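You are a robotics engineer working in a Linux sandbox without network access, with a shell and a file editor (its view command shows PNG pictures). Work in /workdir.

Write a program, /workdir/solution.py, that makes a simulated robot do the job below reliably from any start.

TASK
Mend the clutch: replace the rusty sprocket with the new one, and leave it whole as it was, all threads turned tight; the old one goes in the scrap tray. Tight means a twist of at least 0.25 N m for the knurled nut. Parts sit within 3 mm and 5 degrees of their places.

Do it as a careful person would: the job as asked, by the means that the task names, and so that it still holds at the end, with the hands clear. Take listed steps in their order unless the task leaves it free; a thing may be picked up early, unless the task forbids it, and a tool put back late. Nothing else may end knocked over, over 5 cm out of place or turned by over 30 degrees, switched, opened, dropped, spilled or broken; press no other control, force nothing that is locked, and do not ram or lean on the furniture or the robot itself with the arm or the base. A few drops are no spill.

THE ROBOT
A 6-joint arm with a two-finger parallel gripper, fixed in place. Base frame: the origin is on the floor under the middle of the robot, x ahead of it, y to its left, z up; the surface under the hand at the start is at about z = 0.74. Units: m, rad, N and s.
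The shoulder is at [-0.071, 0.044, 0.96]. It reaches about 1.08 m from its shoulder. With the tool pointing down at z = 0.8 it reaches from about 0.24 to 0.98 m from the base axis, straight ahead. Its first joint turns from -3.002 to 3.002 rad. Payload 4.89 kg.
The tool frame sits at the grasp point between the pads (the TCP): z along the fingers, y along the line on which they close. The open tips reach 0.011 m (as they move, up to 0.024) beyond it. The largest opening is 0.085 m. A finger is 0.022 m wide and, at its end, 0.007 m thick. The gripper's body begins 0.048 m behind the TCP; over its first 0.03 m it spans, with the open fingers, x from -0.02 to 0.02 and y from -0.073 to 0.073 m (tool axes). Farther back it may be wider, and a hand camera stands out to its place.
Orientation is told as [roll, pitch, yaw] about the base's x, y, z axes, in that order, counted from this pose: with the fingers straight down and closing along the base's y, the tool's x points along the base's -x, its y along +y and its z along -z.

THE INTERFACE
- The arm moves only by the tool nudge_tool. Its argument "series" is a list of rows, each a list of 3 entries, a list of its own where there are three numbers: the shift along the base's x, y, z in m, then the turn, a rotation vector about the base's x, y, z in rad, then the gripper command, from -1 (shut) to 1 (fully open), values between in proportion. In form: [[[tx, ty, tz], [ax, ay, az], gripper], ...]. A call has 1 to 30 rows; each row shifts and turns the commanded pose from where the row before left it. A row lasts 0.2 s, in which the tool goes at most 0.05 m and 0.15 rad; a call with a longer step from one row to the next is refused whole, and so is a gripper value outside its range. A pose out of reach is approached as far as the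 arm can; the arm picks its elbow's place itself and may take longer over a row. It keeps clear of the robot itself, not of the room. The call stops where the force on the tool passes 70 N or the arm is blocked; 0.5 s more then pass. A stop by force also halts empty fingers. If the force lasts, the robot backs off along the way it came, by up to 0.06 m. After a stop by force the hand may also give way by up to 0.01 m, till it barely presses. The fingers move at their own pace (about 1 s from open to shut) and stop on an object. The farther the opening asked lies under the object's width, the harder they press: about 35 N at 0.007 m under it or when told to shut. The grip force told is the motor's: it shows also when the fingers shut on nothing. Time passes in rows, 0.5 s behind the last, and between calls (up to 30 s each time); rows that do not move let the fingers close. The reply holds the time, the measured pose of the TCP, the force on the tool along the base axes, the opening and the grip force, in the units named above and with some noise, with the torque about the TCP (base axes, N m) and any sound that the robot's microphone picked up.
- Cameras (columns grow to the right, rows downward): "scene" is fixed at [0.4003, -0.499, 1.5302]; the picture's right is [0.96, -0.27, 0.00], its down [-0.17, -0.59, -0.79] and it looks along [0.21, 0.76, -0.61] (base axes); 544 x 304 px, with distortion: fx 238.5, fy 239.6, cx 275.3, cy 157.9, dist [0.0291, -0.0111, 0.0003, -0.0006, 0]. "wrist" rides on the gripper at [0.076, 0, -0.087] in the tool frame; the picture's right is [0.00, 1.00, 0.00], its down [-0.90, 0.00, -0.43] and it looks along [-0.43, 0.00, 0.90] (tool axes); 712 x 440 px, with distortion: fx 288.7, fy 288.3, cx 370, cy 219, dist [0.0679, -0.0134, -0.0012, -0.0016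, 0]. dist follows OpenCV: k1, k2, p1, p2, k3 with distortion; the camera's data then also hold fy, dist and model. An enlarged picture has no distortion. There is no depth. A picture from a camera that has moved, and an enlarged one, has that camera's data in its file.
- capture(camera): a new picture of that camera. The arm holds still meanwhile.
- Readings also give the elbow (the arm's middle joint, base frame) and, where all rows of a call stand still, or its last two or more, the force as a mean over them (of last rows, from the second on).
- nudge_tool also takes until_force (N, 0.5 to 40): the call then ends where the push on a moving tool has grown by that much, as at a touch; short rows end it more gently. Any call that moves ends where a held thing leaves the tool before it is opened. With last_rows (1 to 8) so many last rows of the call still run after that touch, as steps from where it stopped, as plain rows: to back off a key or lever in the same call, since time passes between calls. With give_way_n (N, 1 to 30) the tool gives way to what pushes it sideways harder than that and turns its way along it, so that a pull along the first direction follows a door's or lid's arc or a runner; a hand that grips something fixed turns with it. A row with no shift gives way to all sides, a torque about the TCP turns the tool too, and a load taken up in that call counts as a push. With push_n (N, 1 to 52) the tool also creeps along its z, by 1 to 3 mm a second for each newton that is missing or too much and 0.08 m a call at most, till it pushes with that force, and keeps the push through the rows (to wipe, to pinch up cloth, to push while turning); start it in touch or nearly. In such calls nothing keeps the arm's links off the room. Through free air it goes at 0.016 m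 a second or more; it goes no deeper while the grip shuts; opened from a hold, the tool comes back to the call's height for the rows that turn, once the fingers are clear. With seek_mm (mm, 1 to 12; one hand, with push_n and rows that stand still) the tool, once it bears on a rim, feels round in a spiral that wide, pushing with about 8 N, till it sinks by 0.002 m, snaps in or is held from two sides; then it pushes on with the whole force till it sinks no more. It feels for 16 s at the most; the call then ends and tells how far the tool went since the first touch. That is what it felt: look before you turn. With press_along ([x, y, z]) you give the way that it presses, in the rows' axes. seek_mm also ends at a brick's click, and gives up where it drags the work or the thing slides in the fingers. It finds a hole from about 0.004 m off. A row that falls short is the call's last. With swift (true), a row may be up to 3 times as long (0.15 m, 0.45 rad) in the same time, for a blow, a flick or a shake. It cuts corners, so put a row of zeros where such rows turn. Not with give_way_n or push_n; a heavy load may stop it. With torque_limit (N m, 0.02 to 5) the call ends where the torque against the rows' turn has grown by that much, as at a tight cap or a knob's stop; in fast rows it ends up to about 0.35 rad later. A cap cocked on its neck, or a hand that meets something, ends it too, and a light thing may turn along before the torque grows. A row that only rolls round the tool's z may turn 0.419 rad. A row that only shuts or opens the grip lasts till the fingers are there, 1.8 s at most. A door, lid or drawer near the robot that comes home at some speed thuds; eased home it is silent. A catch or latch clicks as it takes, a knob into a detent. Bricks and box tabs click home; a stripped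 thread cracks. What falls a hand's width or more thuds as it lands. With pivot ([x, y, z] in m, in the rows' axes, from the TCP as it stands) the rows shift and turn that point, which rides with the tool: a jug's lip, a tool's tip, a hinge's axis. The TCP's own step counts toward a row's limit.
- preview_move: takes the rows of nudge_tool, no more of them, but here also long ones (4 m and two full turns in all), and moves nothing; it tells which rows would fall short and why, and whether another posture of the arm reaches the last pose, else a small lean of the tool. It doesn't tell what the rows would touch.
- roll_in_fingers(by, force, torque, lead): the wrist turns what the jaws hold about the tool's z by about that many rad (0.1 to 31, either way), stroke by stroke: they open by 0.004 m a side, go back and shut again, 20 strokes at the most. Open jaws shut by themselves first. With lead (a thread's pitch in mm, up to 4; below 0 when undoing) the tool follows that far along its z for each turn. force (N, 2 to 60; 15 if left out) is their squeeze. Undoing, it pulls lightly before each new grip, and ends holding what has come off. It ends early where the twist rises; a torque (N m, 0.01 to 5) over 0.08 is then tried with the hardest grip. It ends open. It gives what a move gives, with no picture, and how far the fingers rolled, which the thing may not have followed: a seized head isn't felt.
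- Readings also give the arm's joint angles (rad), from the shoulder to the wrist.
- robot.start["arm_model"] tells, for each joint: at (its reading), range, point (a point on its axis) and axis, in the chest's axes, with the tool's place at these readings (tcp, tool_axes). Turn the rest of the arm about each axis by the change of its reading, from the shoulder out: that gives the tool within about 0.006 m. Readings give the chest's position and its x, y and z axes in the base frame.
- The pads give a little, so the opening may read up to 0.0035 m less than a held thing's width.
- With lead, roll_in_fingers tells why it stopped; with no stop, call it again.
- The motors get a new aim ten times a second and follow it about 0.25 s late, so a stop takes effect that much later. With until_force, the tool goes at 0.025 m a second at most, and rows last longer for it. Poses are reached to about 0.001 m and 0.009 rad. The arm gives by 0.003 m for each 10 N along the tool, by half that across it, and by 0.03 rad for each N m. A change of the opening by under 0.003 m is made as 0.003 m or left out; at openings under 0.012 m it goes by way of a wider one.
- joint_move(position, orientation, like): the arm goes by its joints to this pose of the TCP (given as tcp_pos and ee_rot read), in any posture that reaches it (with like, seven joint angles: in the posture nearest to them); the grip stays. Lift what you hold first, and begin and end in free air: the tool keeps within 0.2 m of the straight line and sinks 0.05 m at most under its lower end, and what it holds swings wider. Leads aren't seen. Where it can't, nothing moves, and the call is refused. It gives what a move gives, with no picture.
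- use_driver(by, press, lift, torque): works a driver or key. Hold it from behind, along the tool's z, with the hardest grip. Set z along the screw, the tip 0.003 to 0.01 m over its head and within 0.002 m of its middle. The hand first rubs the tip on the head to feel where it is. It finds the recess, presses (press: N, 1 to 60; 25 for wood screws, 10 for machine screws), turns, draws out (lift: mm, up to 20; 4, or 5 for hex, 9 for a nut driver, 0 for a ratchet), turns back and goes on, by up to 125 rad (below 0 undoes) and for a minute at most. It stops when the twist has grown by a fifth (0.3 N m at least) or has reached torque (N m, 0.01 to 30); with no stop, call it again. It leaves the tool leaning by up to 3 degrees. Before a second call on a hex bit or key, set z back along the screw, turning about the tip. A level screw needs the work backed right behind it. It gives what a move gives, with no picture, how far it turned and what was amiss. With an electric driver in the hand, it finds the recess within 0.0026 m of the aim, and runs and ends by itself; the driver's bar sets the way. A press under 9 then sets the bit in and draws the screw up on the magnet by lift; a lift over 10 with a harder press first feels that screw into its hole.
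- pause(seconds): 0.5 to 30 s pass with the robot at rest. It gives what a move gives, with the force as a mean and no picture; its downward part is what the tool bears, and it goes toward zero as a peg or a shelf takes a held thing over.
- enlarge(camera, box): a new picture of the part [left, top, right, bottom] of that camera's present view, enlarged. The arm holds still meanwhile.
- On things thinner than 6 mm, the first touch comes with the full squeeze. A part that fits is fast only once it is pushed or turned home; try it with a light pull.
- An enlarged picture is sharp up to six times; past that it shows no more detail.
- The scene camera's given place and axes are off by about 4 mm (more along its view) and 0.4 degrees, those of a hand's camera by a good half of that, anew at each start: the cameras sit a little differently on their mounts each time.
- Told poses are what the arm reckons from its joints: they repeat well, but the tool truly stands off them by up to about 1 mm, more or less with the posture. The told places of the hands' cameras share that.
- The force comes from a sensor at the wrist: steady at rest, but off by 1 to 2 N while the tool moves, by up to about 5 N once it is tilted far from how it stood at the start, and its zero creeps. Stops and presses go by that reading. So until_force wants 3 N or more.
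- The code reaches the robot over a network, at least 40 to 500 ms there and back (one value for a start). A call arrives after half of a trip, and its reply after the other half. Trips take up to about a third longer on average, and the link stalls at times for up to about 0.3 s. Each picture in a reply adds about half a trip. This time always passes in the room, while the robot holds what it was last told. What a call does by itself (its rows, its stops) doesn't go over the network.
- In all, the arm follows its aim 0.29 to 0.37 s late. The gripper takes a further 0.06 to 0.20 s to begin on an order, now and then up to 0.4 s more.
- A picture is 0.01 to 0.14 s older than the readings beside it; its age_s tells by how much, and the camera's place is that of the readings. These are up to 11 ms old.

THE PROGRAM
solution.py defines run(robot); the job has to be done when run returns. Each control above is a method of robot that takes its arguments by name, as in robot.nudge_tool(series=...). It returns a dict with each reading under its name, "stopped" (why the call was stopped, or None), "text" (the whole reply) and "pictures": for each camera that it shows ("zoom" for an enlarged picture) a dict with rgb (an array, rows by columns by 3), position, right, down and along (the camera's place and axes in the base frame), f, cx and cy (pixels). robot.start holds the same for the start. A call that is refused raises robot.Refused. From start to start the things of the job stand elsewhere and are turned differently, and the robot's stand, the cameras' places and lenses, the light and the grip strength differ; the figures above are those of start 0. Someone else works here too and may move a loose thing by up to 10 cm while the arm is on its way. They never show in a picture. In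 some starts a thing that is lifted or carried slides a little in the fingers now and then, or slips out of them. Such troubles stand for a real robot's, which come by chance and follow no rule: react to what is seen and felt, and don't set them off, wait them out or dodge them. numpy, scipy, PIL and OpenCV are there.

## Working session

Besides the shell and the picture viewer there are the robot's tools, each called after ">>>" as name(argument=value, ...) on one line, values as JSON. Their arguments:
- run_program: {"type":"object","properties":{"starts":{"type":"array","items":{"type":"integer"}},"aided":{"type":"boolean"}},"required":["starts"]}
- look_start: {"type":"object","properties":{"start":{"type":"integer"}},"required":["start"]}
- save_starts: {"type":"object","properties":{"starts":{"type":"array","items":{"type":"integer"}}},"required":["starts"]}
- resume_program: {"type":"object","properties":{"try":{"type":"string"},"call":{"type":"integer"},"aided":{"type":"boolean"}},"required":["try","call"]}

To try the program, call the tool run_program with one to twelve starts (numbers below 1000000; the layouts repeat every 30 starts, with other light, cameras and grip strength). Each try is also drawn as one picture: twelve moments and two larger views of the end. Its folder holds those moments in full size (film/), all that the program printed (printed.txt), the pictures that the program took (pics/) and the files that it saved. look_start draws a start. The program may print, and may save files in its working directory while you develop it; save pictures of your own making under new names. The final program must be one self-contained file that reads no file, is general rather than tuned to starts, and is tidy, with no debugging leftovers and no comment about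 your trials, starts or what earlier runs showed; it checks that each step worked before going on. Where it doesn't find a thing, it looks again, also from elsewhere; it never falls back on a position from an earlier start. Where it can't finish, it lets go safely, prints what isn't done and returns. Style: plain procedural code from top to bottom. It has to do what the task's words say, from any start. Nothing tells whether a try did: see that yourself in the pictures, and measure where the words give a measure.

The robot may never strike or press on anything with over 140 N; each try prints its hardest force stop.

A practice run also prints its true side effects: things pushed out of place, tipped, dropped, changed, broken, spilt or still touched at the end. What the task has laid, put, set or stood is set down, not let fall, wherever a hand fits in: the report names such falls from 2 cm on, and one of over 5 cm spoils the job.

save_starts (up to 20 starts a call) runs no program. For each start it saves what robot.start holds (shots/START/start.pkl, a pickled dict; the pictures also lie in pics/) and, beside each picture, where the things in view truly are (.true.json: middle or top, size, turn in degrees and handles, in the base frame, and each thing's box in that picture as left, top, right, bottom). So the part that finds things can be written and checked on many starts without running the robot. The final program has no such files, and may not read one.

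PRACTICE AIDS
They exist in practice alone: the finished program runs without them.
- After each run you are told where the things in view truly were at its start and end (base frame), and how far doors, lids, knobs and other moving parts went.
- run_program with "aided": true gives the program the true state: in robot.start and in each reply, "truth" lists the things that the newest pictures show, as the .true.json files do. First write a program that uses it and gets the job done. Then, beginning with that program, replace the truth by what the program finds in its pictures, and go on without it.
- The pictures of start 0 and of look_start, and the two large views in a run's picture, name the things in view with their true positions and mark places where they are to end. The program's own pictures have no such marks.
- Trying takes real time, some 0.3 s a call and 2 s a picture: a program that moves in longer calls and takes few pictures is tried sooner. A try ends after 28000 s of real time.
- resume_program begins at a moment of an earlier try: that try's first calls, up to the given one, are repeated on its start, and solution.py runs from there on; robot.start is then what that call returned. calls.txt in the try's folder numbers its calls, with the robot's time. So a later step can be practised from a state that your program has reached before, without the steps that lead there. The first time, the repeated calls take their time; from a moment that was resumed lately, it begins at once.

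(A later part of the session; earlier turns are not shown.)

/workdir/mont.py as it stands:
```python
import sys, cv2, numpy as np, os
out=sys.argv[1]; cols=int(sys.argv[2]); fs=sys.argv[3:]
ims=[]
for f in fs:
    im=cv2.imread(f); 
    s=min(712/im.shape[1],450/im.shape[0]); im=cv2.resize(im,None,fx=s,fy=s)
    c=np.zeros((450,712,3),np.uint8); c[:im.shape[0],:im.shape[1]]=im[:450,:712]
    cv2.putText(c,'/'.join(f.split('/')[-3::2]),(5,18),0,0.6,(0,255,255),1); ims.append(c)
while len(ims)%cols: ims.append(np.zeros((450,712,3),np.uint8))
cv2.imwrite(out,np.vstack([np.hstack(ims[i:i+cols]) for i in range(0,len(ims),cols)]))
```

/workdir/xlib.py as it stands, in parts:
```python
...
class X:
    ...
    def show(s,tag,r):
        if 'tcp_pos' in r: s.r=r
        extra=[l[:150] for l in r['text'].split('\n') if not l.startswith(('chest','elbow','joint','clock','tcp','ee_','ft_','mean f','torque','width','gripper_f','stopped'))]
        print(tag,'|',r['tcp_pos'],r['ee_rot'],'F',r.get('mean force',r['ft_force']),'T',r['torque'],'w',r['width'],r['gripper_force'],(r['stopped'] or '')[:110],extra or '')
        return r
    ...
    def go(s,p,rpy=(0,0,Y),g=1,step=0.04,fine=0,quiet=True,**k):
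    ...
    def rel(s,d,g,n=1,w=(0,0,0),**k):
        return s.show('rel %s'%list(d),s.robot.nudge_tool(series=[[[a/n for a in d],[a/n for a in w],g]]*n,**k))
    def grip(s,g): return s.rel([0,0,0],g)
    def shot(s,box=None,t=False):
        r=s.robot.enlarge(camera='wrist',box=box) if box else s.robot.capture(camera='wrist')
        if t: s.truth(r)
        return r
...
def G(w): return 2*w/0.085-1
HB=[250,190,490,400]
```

```bash
cd /workdir; P=runs/008_start0/pics; python3 mont.py pics/m1.png 3 $(ls $P/*zoom.png | head -9);  python3 mont.py pics/m2.png 3 $(ls $P/*zoom.png | tail -8)
```

```text
(no output)
```

View /workdir/pics/m1.png

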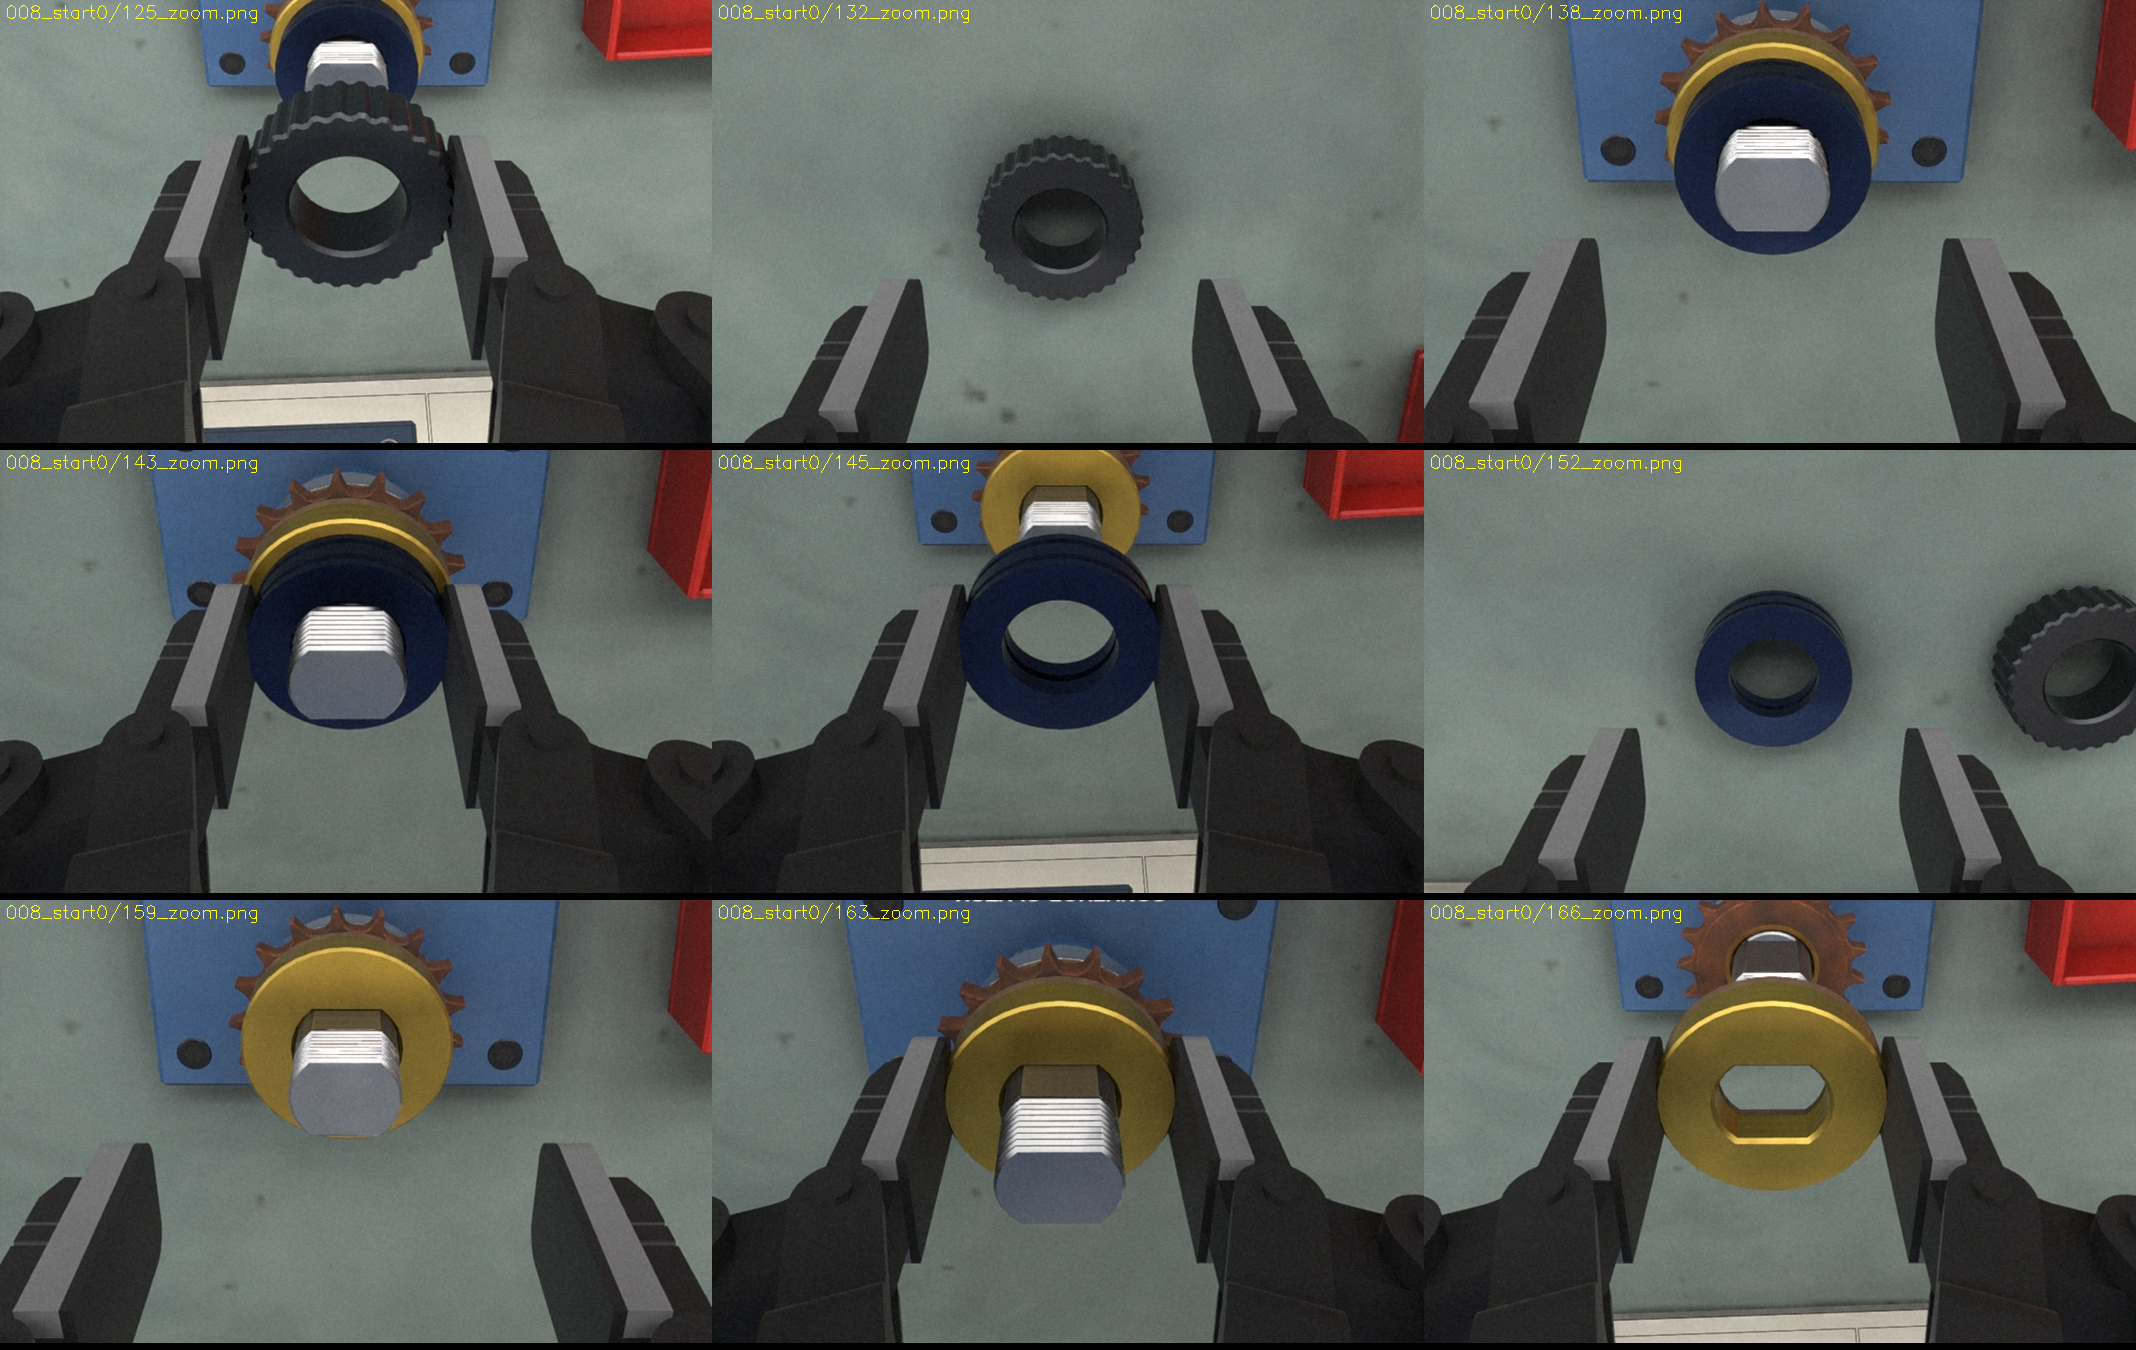

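View /workdir/pics/m2.png

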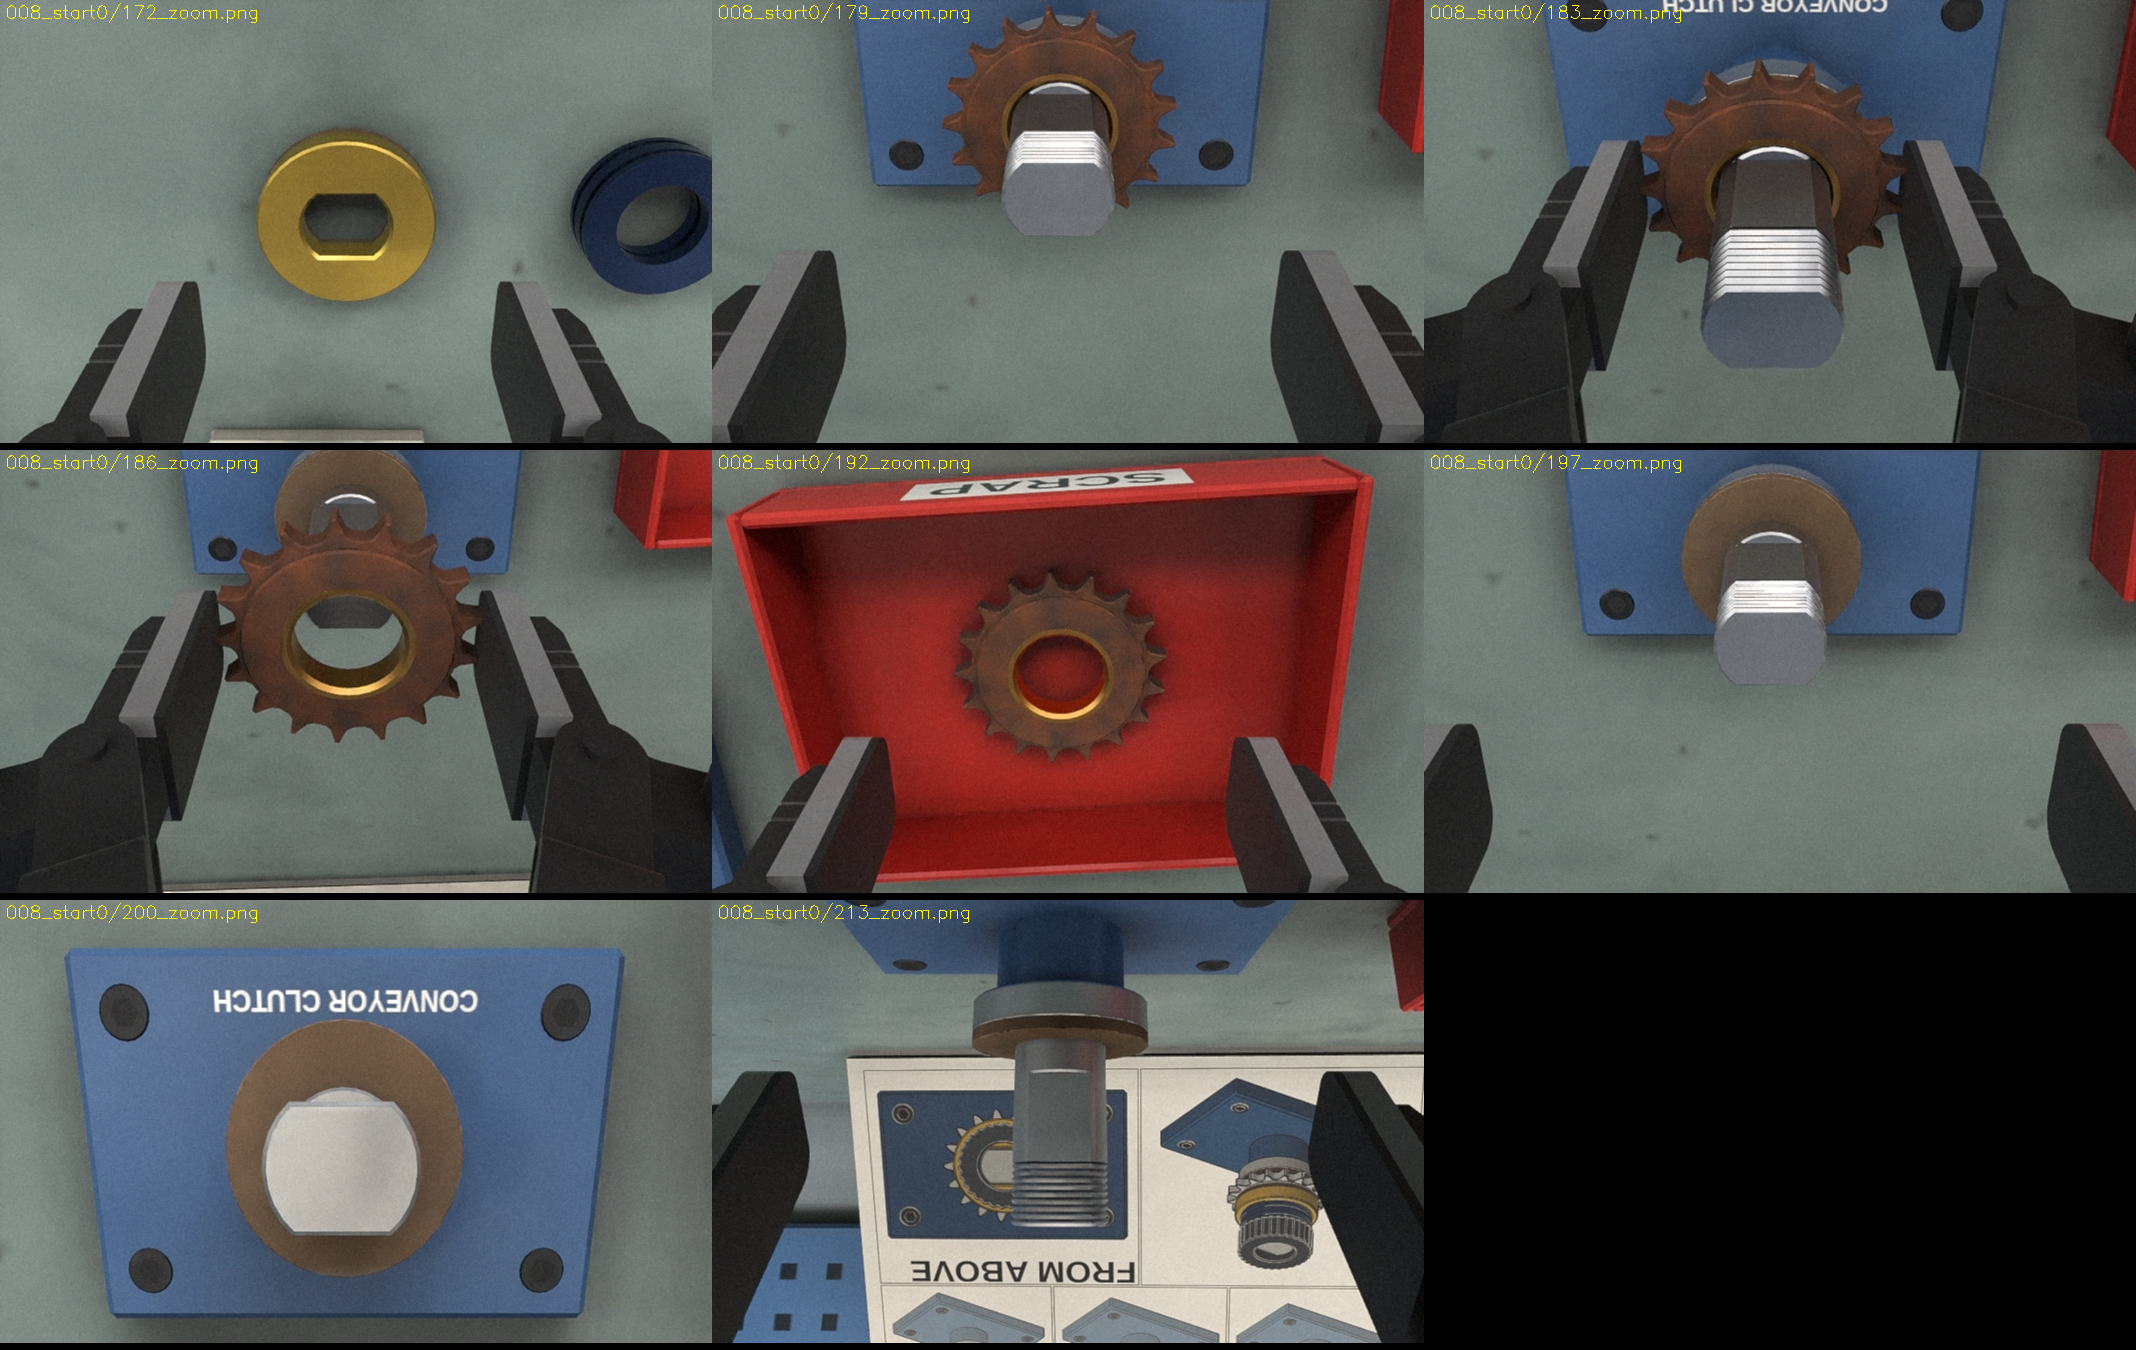

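```bash
cd /workdir; tail -3 runs/008_start0/calls.txt; cat > exp.py <<'E'
def run(robot):
    x=X(robot)
    def pick(px,py,z,w):
        x.go([px,py,0.87],g=G(w+0.014))
        x.go([px,py,z+0.04],g=G(w+0.014))
        x.shot([270,130,470,330])
        x.go([px,py,z],g=G(w+0.014))
        x.grip(-1)
        x.rel([0,0,0.03],-1,n=10,until_force=10)
        x.go([px,py,0.86],g=-1)
        x.shot(HB,1)
    def tryins(zb,reach,offs):
        for dx,dy,a in offs:
            x.go([0.43+dx,0.6+dy,0.8215+reach+0.0015+0.006],(0,0,Y+a),g=-1)
            print('try',dx,dy,a,x.r['tcp_pos'],x.r['ee_rot'])
            d=0.8215-zb+0.006+0.003
            r=x.rel([0,0,-0.02],-1,n=20,until_force=5)
            if not r['stopped']: r=x.rel([0,0,-(d-0.02)],-1,n=30,until_force=5)
            print('      depth above seat %.1f'%((r['tcp_pos'][2]-(zb+reach+0.0015))*1000))
            if (dx,dy,a)!=offs[-1]: x.rel([0,0,0.8215+reach+0.012-r['tcp_pos'][2]],-1,n=15)
        x.shot(HB,1)
    pick(0.62,0.57,0.76+0.0215,0.054)
    tryins(0.781,0.020,[(0.001,0,0),(0.002,0,0),(0.003,0,0),(0,0.001,0),(0,0.002,0),(0,0.003,0),(0,0,0)])
    x.grip(G(0.066))
    x.go([0.43,0.6,0.87],g=G(0.066))
    pick(0.6104,0.47,0.7633,0.046)
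    tryins(0.789,0.0216,[(0.001,0,0),(0.002,0,0),(0,0.001,0),(0,0.002,0),(0,0,0.05),(0,0,0.1),(0,0,0.16),(0,0,0)])
    x.grip(G(0.058))
    x.go([0.43,0.6,0.87],g=G(0.058))
    pick(0.53,0.47,0.7643,0.04)
    tryins(0.800,0.0227,[(0.001,0,0),(0.002,0,0),(0,0.002,0),(0,0,0)])
    x.grip(G(0.052))
    x.go([0.43,0.6,0.87],g=G(0.052))
    pick(0.45,0.47,0.7643,0.042)
    tryins(0.812,0.0225,[(0.001,0,0),(0.002,0,0),(0,0.002,0),(0,0,0)])
E
cat xlib.py exp.py > solution.py
```

```text
178 270.2 s nudge_tool
179 270.3 s enlarge
180 272.6 s nudge_tool
```

>>> resume_program(try="runs/008_start0", call=180, aided=true)

```text
start 0: the program ran to its end; ended at 498 s after 108 calls; force stops 0; side effects: sc nut is still touched; picture: runs/009_start0/film.png
truly, at the start (base frame, m): new sprocket middle [0.62, 0.57, 0.764], turned 0.0 degrees; pressure plate middle [0.43, 0.6, 0.794], turned 0.0 degrees; disc spring pack middle [0.43, 0.6, 0.806], turned 0.0 degrees; knurled nut middle [0.43, 0.6, 0.819], turned 0.0 degrees; rusty sprocket middle [0.43, 0.6, 0.785], turned 0.0 degrees; scrap tray top [0.276, 0.563, 0.744], turned 3.0 degrees; scrap tray middle [0.276, 0.563, 0.754], turned 3.0 degrees
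truly, at the end (base frame, m): new sprocket middle [0.43, 0.6, 0.785], turned 0.0 degrees; pressure plate middle [0.612, 0.471, 0.746], turned 0.0 degrees; disc spring pack middle [0.43, 0.6, 0.795], turned 0.0 degrees; knurled nut middle [0.43, 0.6, 0.823], turned 130.0 degrees; rusty sprocket middle [0.276, 0.563, 0.748], turned 0.0 degrees; scrap tray top [0.276, 0.563, 0.744], turned 3.0 degrees; scrap tray middle [0.276, 0.563, 0.754], turned 3.0 degrees; leaflet middle [0.335, 0.904, 0.873], turned 3.0 degrees
3, 0.748], 0.0, 0)]
rel [0, 0, 0] | [0.4301, 0.5995, 0.8378] [-0.002, -0.006, 1.573] F [1.05, -0.49, 0.5] T [0.05, 0.1, 0.03] w 0.052 0.1  
rel [0, 0, 0] | [0.4502, 0.4697, 0.7639] [0.002, -0.002, 1.576] F [0.14, -0.97, 0.44] T [0.09, -0.01, 0.02] w 0.0421 33.8  
rel [0, 0, 0.03] | [0.45, 0.4695, 0.7937] [0.002, -0.002, 1.576] F [0.7, -0.1, -1.1] T [0.0, 0.11, -0.01] w 0.0421 34.5  
   T [('new sp', [0.43, 0.6, 0.785], 0.0, 0), ('pressu', [0.612, 0.471, 0.746], 0.0, 0), ('disc s', [0.43, 0.6, 0.795], 0.0, 0), ('knurle', [0.45, 0.471, 0.844], 129.0, 0), ('rusty ', [0.276, 0.563, 0.748], 0.0, 0)]
try 0.001 0 0 [0.4308, 0.6, 0.8514] [0.002, -0.002, 1.567]
rel [0, 0, -0.02] | [0.4301, 0.5999, 0.8406] [0.003, 0.0, 1.567] F [0.6, -0.1, 0.5] T [0.0, 0.15, 0.03] w 0.0421 34.5 stopped in row 15: the force on the tool changed by as much as was asked; the commanded pose now lies on the r 
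      depth above seat 4.6
rel [0, 0, 0.01539999999999997] | [0.4309, 0.5995, 0.8554] [0.002, -0.002, 1.567] F [0.7, 0.3, -1.0] T [-0.04, 0.07, 0.01] w 0.0421 34.8  
try 0.002 0 0 [0.4323, 0.6005, 0.8516] [0.002, -0.002, 1.576]
rel [0, 0, -0.02] | [0.4314, 0.6005, 0.844] [0.004, 0.0, 1.576] F [-0.8, -0.6, -0.3] T [0.05, 0.07, 0.04] w 0.0421 34.3 stopped in row 11: the force on the tool changed by as much as was asked; the commanded pose now lies on the r 
      depth above seat 8.0
rel [0, 0, 0.01200000000000001] | [0.4324, 0.6005, 0.8565] [0.002, -0.002, 1.576] F [0.8, -0.4, -1.1] T [0.06, 0.09, 0.02] w 0.0421 34.6  
try 0 0.002 0 [0.4297, 0.602, 0.8513] [0.002, -0.002, 1.576]
rel [0, 0, -0.02] | [0.43, 0.6014, 0.8431] [0.0, 0.002, 1.569] F [1.4, 0.1, 0.6] T [-0.06, 0.16, 0.02] w 0.0421 34.7 stopped in row 13: the force on the tool changed by as much as was asked; the commanded pose now lies on the r 
      depth above seat 7.1
rel [0, 0, 0.012900000000000023] | [0.4301, 0.6019, 0.8565] [0.002, 0.002, 1.569] F [0.1, -0.9, -1.7] T [0.11, 0.0, 0.01] w 0.0421 33.9  
try 0 0 0 [0.4296, 0.6001, 0.8518] [0.002, 0.002, 1.569]
rel [0, 0, -0.02] | [0.43, 0.5999, 0.8411] [0.0, 0.002, 1.569] F [1.4, -0.1, 0.4] T [-0.04, 0.15, 0.04] w 0.0421 34.1 stopped in row 13: the force on the tool changed by as much as was asked; the commanded pose now lies on the r 
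      depth above seat 5.1
   T [('new sp', [0.43, 0.6, 0.785], 0.0, 0), ('pressu', [0.612, 0.471, 0.746], 0.0, 0), ('disc s', [0.43, 0.6, 0.795], 0.0, 0), ('knurle', [0.43, 0.6, 0.823], 130.0, 0), ('rusty ', [0.276, 0.563, 0.748], 0.0, 0)]
```

```bash
cd /workdir; cat runs/009_start0/printed.txt | grep -v "^rel \[0, 0, 0\." | cut -c1-170 | sed 's/stopped in row.*/STOP/'
```

```text
rel [0, 0, 0] | [0.6201, 0.5696, 0.7816] [-0.003, 0.0, 1.574] F [0.63, -0.74, 0.24] T [0.11, 0.04, 0.02] w 0.0541 34.1  
   T [('new sp', [0.62, 0.57, 0.842], 0.0, 1), ('pressu', [0.61, 0.471, 0.746], 0.0, 0), ('disc s', [0.53, 0.47, 0.746], 0.0, 0), ('knurle', [0.45, 0.47, 0.747], 130.0, 0
try 0.001 0 0 [0.4309, 0.5998, 0.8488] [0.0, 0.0, 1.574]
rel [0, 0, -0.02] | [0.4306, 0.5998, 0.8403] [0.0, 0.0, 1.574] F [0.2, -0.3, -1.4] T [0.06, 0.1, 0.02] w 0.0541 34.6 STOP
      depth above seat 37.8
try 0.002 0 0 [0.4316, 0.6005, 0.8498] [0.0, 0.0, 1.574]
rel [0, 0, -0.02] | [0.4312, 0.6001, 0.8415] [0.0, 0.0, 1.574] F [-0.3, -1.1, 0.5] T [0.1, 0.02, 0.0] w 0.0541 33.8 STOP
      depth above seat 39.0
try 0.003 0 0 [0.4333, 0.6006, 0.8488] [0.0, 0.0, 1.574]
rel [0, 0, -0.02] | [0.433, 0.6005, 0.843] [0.0, 0.0, 1.574] F [0.9, 0.2, 0.6] T [-0.01, 0.11, 0.01] w 0.0541 34.1 STOP
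      depth above seat 40.5
try 0 0.001 0 [0.4297, 0.6005, 0.8497] [0.0, 0.0, 1.566]
rel [0, 0, -0.02] | [0.4301, 0.6001, 0.8402] [0.0, 0.0, 1.566] F [1.5, -0.8, -1.3] T [0.07, 0.13, 0.0] w 0.0541 34.3 STOP
      depth above seat 37.7
try 0 0.002 0 [0.4291, 0.6019, 0.8492] [0.0, 0.0, 1.566]
rel [0, 0, -0.02] | [0.43, 0.6014, 0.8416] [-0.002, 0.002, 1.571] F [0.6, -1.2, 0.7] T [0.1, 0.01, 0.03] w 0.0541 33.8 STOP
      depth above seat 39.1
try 0 0.003 0 [0.4293, 0.6025, 0.8493] [-0.002, 0.002, 1.571]
rel [0, 0, -0.02] | [0.4292, 0.6025, 0.8426] [-0.002, 0.002, 1.571] F [0.5, 0.0, -0.1] T [-0.01, 0.05, -0.02] w 0.0541 33.9 STOP
      depth above seat 40.1
try 0 0 0 [0.4298, 0.6002, 0.8495] [-0.002, 0.002, 1.571]
rel [0, 0, -0.02] | [0.4299, 0.5999, 0.8292] [-0.002, 0.002, 1.571] F [0.7, -0.6, -0.5] T [0.06, 0.06, 0.02] w 0.0541 34.0  
rel [0, 0, -0.02949999999999998] | [0.4302, 0.6002, 0.8026] [-0.002, 0.0, 1.571] F [1.5, -0.3, 0.1] T [0.07, 0.12, 0.01] w 0.0541 34.6 STOP
      depth above seat 0.1
   T [('new sp', [0.43, 0.6, 0.785], 0.0, 0), ('pressu', [0.61, 0.471, 0.746], 0.0, 0), ('disc s', [0.53, 0.47, 0.746], 0.0, 0), ('knurle', [0.45, 0.47, 0.747], 130.0, 0)
rel [0, 0, 0] | [0.4302, 0.6002, 0.8026] [-0.002, 0.0, 1.571] F [0.72, -0.42, 0.09] T [0.01, 0.09, 0.02] w 0.066 0.0  
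rel [0, 0, 0] | [0.6107, 0.4703, 0.7638] [0.0, 0.0, 1.571] F [1.04, -0.78, 0.57] T [0.09, 0.17, 0.02] w 0.046 33.9  
go [0.6104, 0.47, 0.86] | [0.6105, 0.4702, 0.8609] [-0.005, -0.002, 1.571] F [0.9, -0.9, 0.2] T [0.13, 0.11, 0.01] w 0.0276 1.7 STOP
   T [('new sp', [0.43, 0.6, 0.785], 0.0, 0), ('pressu', [0.612, 0.471, 0.746], 0.0, 0), ('disc s', [0.53, 0.47, 0.746], 0.0, 0), ('knurle', [0.45, 0.47, 0.747], 130.0, 0
try 0.001 0 0 [0.4304, 0.5998, 0.8507] [-0.002, -0.002, 1.571]
rel [0, 0, -0.02] | [0.4313, 0.5997, 0.8456] [0.0, -0.002, 1.571] F [0.3, -0.5, 1.3] T [0.08, -0.03, 0.01] w 0.0 27.9 STOP
      depth above seat 33.5
try 0.002 0 0 [0.4321, 0.5995, 0.8508] [0.0, -0.002, 1.571]
rel [0, 0, -0.02] | [0.4319, 0.5996, 0.8452] [0.0, -0.002, 1.571] F [0.5, -0.2, 0.2] T [0.06, 0.02, 0.02] w 0.0 28.6 STOP
      depth above seat 33.1
try 0 0.001 0 [0.4301, 0.6008, 0.8505] [0.002, 0.005, 1.571]
rel [0, 0, -0.02] | [0.4302, 0.601, 0.8454] [0.002, 0.005, 1.571] F [0.6, -0.9, 0.8] T [0.15, 0.08, 0.02] w 0.0 27.1 STOP
      depth above seat 33.3
try 0 0.002 0 [0.43, 0.6018, 0.8509] [0.0, -0.002, 1.571]
rel [0, 0, -0.02] | [0.4301, 0.6015, 0.8452] [0.0, -0.002, 1.571] F [0.8, 0.0, 0.7] T [-0.01, 0.07, 0.01] w 0.0 28.2 STOP
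      depth above seat 33.1
try 0 0 0.05 [0.4299, 0.6008, 0.8508] [0.0, -0.003, 1.616]
rel [0, 0, -0.02] | [0.4296, 0.6008, 0.8455] [0.0, -0.002, 1.616] F [1.2, -0.8, 0.9] T [0.14, 0.11, 0.04] w 0.0 28.5 STOP
      depth above seat 33.4
try 0 0 0.1 [0.4302, 0.5996, 0.8508] [0.003, 0.005, 1.672]
rel [0, 0, -0.02] | [0.4304, 0.5999, 0.8456] [0.003, 0.005, 1.672] F [0.6, -0.4, 0.0] T [0.07, 0.07, 0.02] w 0.0 28.3 STOP
      depth above seat 33.5
try 0 0 0.16 [0.43, 0.5998, 0.8509] [-0.002, -0.005, 1.73]
rel [0, 0, -0.02] | [0.4298, 0.5996, 0.8455] [-0.002, -0.004, 1.73] F [1.2, -0.3, 1.3] T [0.06, 0.12, -0.01] w 0.0 27.2 STOP
      depth above seat 33.4
try 0 0 0 [0.4296, 0.6001, 0.8509] [0.0, 0.002, 1.575]
rel [0, 0, -0.02] | [0.4299, 0.5999, 0.8454] [0.0, 0.002, 1.575] F [1.0, -0.2, 0.7] T [0.05, 0.09, 0.02] w 0.0 27.8 STOP
      depth above seat 33.3
   T [('new sp', [0.43, 0.6, 0.785], 0.0, 0), ('pressu', [0.612, 0.471, 0.746], 0.0, 0), ('disc s', [0.53, 0.47, 0.746], 0.0, 0), ('knurle', [0.45, 0.47, 0.747], 130.0, 0
rel [0, 0, 0] | [0.4298, 0.5999, 0.8455] [0.0, 0.002, 1.575] F [0.9, -0.54, 0.27] T [0.08, 0.12, 0.03] w 0.058 0.0  
rel [0, 0, 0] | [0.53, 0.4692, 0.7642] [0.002, -0.004, 1.573] F [0.6, -0.41, 0.23] T [0.02, 0.08, 0.01] w 0.04 34.3  
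   T [('new sp', [0.43, 0.6, 0.785], 0.0, 0), ('pressu', [0.612, 0.471, 0.746], 0.0, 0), ('disc s', [0.53, 0.471, 0.842], 0.0, 0), ('knurle', [0.45, 0.47, 0.747], 130.0, 
try 0.001 0 0 [0.4303, 0.6002, 0.8509] [0.0, 0.0, 1.564]
rel [0, 0, -0.02] | [0.4303, 0.6001, 0.8435] [0.003, 0.005, 1.564] F [0.1, -3.1, 1.1] T [-0.05, 0.19, 0.04] w 0.04 34.2 STOP
      depth above seat 19.3
try 0.002 0 0 [0.4324, 0.599, 0.852] [0.002, 0.002, 1.573]
rel [0, 0, -0.02] | [0.4311, 0.599, 0.844] [0.002, 0.004, 1.573] F [-0.3, -0.2, 0.8] T [0.0, 0.08, 0.04] w 0.04 34.4 STOP
      depth above seat 19.8
try 0 0.002 0 [0.4301, 0.6023, 0.8515] [0.002, 0.002, 1.573]
rel [0, 0, -0.02] | [0.43, 0.6011, 0.8448] [0.0, 0.004, 1.573] F [1.4, -0.7, -0.6] T [-0.01, 0.15, 0.02] w 0.04 34.3 STOP
      depth above seat 20.6
try 0 0 0 [0.4291, 0.5998, 0.8509] [-0.002, -0.006, 1.573]
rel [0, 0, -0.02] | [0.4301, 0.5995, 0.8376] [-0.002, -0.006, 1.573] F [1.7, -0.7, -0.2] T [-0.02, 0.13, 0.03] w 0.04 34.5 STOP
      depth above seat 13.4
   T [('new sp', [0.43, 0.6, 0.785], 0.0, 0), ('pressu', [0.612, 0.471, 0.746], 0.0, 0), ('disc s', [0.43, 0.601, 0.819], 0.0, 0), ('knurle', [0.45, 0.47, 0.747], 130.0, 
rel [0, 0, 0] | [0.4301, 0.5995, 0.8378] [-0.002, -0.006, 1.573] F [1.05, -0.49, 0.5] T [0.05, 0.1, 0.03] w 0.052 0.1  
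rel [0, 0, 0] | [0.4502, 0.4697, 0.7639] [0.002, -0.002, 1.576] F [0.14, -0.97, 0.44] T [0.09, -0.01, 0.02] w 0.0421 33.8  
   T [('new sp', [0.43, 0.6, 0.785], 0.0, 0), ('pressu', [0.612, 0.471, 0.746], 0.0, 0), ('disc s', [0.43, 0.6, 0.795], 0.0, 0), ('knurle', [0.45, 0.471, 0.844], 129.0, 0
try 0.001 0 0 [0.4308, 0.6, 0.8514] [0.002, -0.002, 1.567]
rel [0, 0, -0.02] | [0.4301, 0.5999, 0.8406] [0.003, 0.0, 1.567] F [0.6, -0.1, 0.5] T [0.0, 0.15, 0.03] w 0.0421 34.5 STOP
      depth above seat 4.6
try 0.002 0 0 [0.4323, 0.6005, 0.8516] [0.002, -0.002, 1.576]
rel [0, 0, -0.02] | [0.4314, 0.6005, 0.844] [0.004, 0.0, 1.576] F [-0.8, -0.6, -0.3] T [0.05, 0.07, 0.04] w 0.0421 34.3 STOP
      depth above seat 8.0
try 0 0.002 0 [0.4297, 0.602, 0.8513] [0.002, -0.002, 1.576]
rel [0, 0, -0.02] | [0.43, 0.6014, 0.8431] [0.0, 0.002, 1.569] F [1.4, 0.1, 0.6] T [-0.06, 0.16, 0.02] w 0.0421 34.7 STOP
      depth above seat 7.1
try 0 0 0 [0.4296, 0.6001, 0.8518] [0.002, 0.002, 1.569]
rel [0, 0, -0.02] | [0.43, 0.5999, 0.8411] [0.0, 0.002, 1.569] F [1.4, -0.1, 0.4] T [-0.04, 0.15, 0.04] w 0.0421 34.1 STOP
      depth above seat 5.1
   T [('new sp', [0.43, 0.6, 0.785], 0.0, 0), ('pressu', [0.612, 0.471, 0.746], 0.0, 0), ('disc s', [0.43, 0.6, 0.795], 0.0, 0), ('knurle', [0.43, 0.6, 0.823], 130.0, 0),
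```

```bash
cd /workdir; grep -n -B2 -A1 "0.0276" runs/009_start0/printed.txt | cut -c1-330; grep -n "STOP\|stopped in" runs/009_start0/printed.txt | sed -n 9p | cut -c1-400; P=runs/009_start0/pics; python3 mont.py pics/m1.png 3 $(ls $P/*zoom.png | head -12)
```

```text
34-rel [0, 0, 0] | [0.6107, 0.4703, 0.7638] [0.0, 0.0, 1.571] F [1.04, -0.78, 0.57] T [0.09, 0.17, 0.02] w 0.046 33.9  
35-rel [0, 0, 0.03] | [0.6104, 0.47, 0.7935] [0.0, 0.002, 1.571] F [0.4, -0.8, -0.8] T [0.11, 0.04, -0.02] w 0.046 34.0  
36:go [0.6104, 0.47, 0.86] | [0.6105, 0.4702, 0.8609] [-0.005, -0.002, 1.571] F [0.9, -0.9, 0.2] T [0.13, 0.11, 0.01] w 0.0276 1.7 stopped in row 2: the held thing left the tool; the commanded pose is now the measured one 
37-   T [('new sp', [0.43, 0.6, 0.785], 0.0, 0), ('pressu', [0.612, 0.471, 0.746], 0.0, 0), ('disc s', [0.53, 0.47, 0.746], 0.0, 0), ('knurle', [0.45, 0.47, 0.747], 130.0, 0), ('rusty ', [0.276, 0.563, 0.748], 0.0, 0)]
39:rel [0, 0, -0.02] | [0.4313, 0.5997, 0.8456] [0.0, -0.002, 1.571] F [0.3, -0.5, 1.3] T [0.08, -0.03, 0.01] w 0.0 27.9 stopped in row 10: the force on the tool changed by as much as was asked; the commanded pose now lies on the r 
```

View /workdir/pics/m1.png

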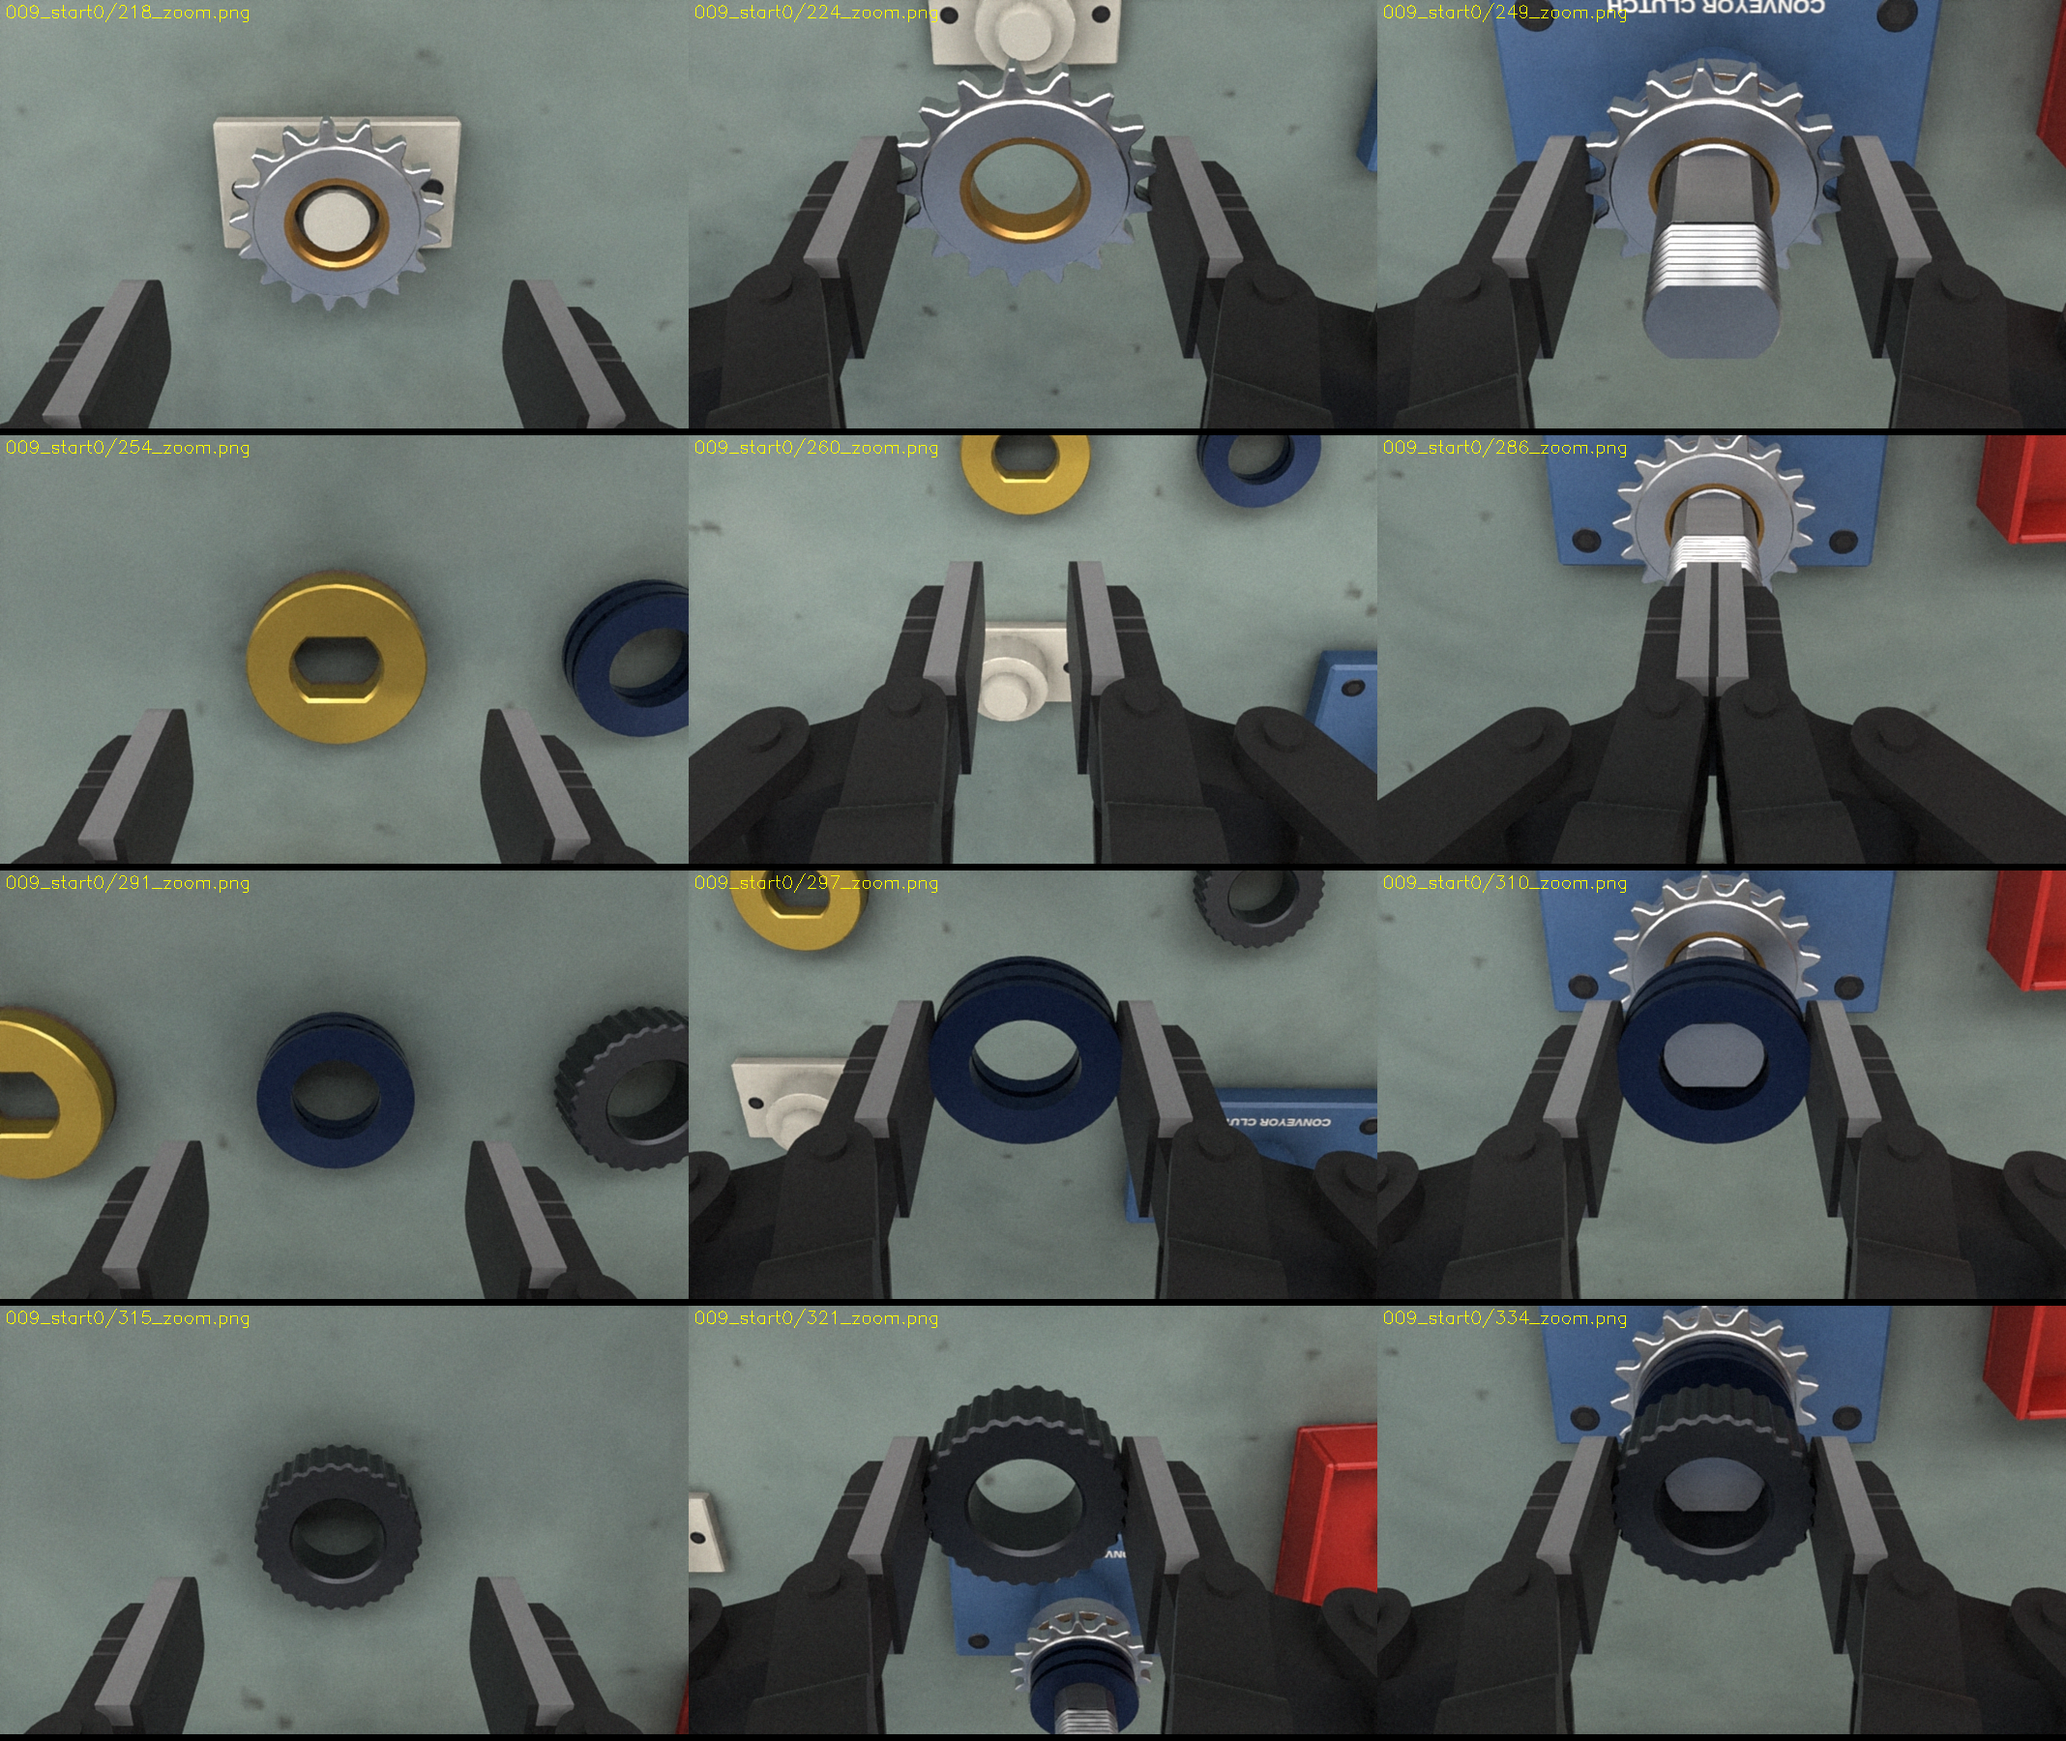

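```bash
cd /workdir; grep -n "" runs/009_start0/calls.txt | sed -n '218,226p' | tr '\n' ';'; ls runs/009_start0/pics | grep png | head -6 | tr '\n' ' '; grep enlarge runs/009_start0/calls.txt | tail -12 | tr '\n' ';'
```

```text
218:218 355.4 s nudge_tool;219:219 356.6 s nudge_tool;220:220 356.7 s enlarge;221:221 358.8 s nudge_tool;222:222 361.4 s nudge_tool;223:223 365.2 s nudge_tool;224:224 366.1 s nudge_tool;225:225 368.8 s nudge_tool;226:226 372.6 s nudge_tool;218_zoom.png 224_zoom.png 249_zoom.png 254_zoom.png 260_zoom.png 286_zoom.png 183 275.9 s enlarge;188 283.6 s enlarge;210 343.5 s enlarge;215 349.5 s enlarge;220 356.7 s enlarge;244 413.1 s enlarge;249 419.1 s enlarge;254 426.8 s enlarge;266 455.7 s enlarge;271 460.8 s enlarge;276 468.3 s enlarge;288 497.4 s enlarge;
```

```bash
cd /workdir; cat > exp.py <<'E'
def run(robot):
    x=X(robot)
    def pick(px,py,z,w):
        x.go([px,py,z+0.04],g=G(w+0.014))
        x.go([px,py,z],g=G(w+0.014))
        x.grip(-1)
        x.go([px,py,0.86],g=-1)
        x.shot(HB,1)
    def tryins(zb,reach,offs,mode):
        for dx,dy,a in offs:
            x.go([0.43+dx,0.6+dy,0.8215+reach+0.0015+0.004],(0,0,Y+a),g=-1)
            print('try',mode,dx,dy,a,x.r['tcp_pos'],x.r['ee_rot'])
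            if mode=='rep':
                for k in range(5):
                    r=x.rel([0,0,-0.012],-1,n=12,until_force=8)
                    if not r['stopped']: break
            elif mode=='give':
                r=x.rel([0,0,-0.016],-1,n=16,until_force=12,give_way_n=2)
            elif mode=='seek':
                r=x.rel([0,0,0],-1,n=5,push_n=10,seek_mm=3)
            print('      depth above seat %.1f'%((r['tcp_pos'][2]-(zb+reach+0.0015))*1000))
            x.r=robot.nudge_tool(series=[[[0,0,(0.8215+reach+0.008-r['tcp_pos'][2])/15],[0,0,0],-1]]*15,until_force=25)
            if x.r['stopped']: x.show('up',x.r)
        x.shot(HB,1)
    x.go([0.612,0.471,0.86],g=G(0.06))
    pick(0.612,0.471,0.7633,0.046)
    tryins(0.789,0.0216,[(0.001,0,0),(0,0.0018,0),(0,0,0.05),(0,0,0.1)],'rep')
    tryins(0.789,0.0216,[(0.0018,0,0),(0,0.0018,0),(0,0,0.1)],'give')
    tryins(0.789,0.0216,[(0.0018,0,0),(0,0.003,0),(0,0,0.1)],'seek')
E
cat xlib.py exp.py > solution.py
```

```text
(no output)
```

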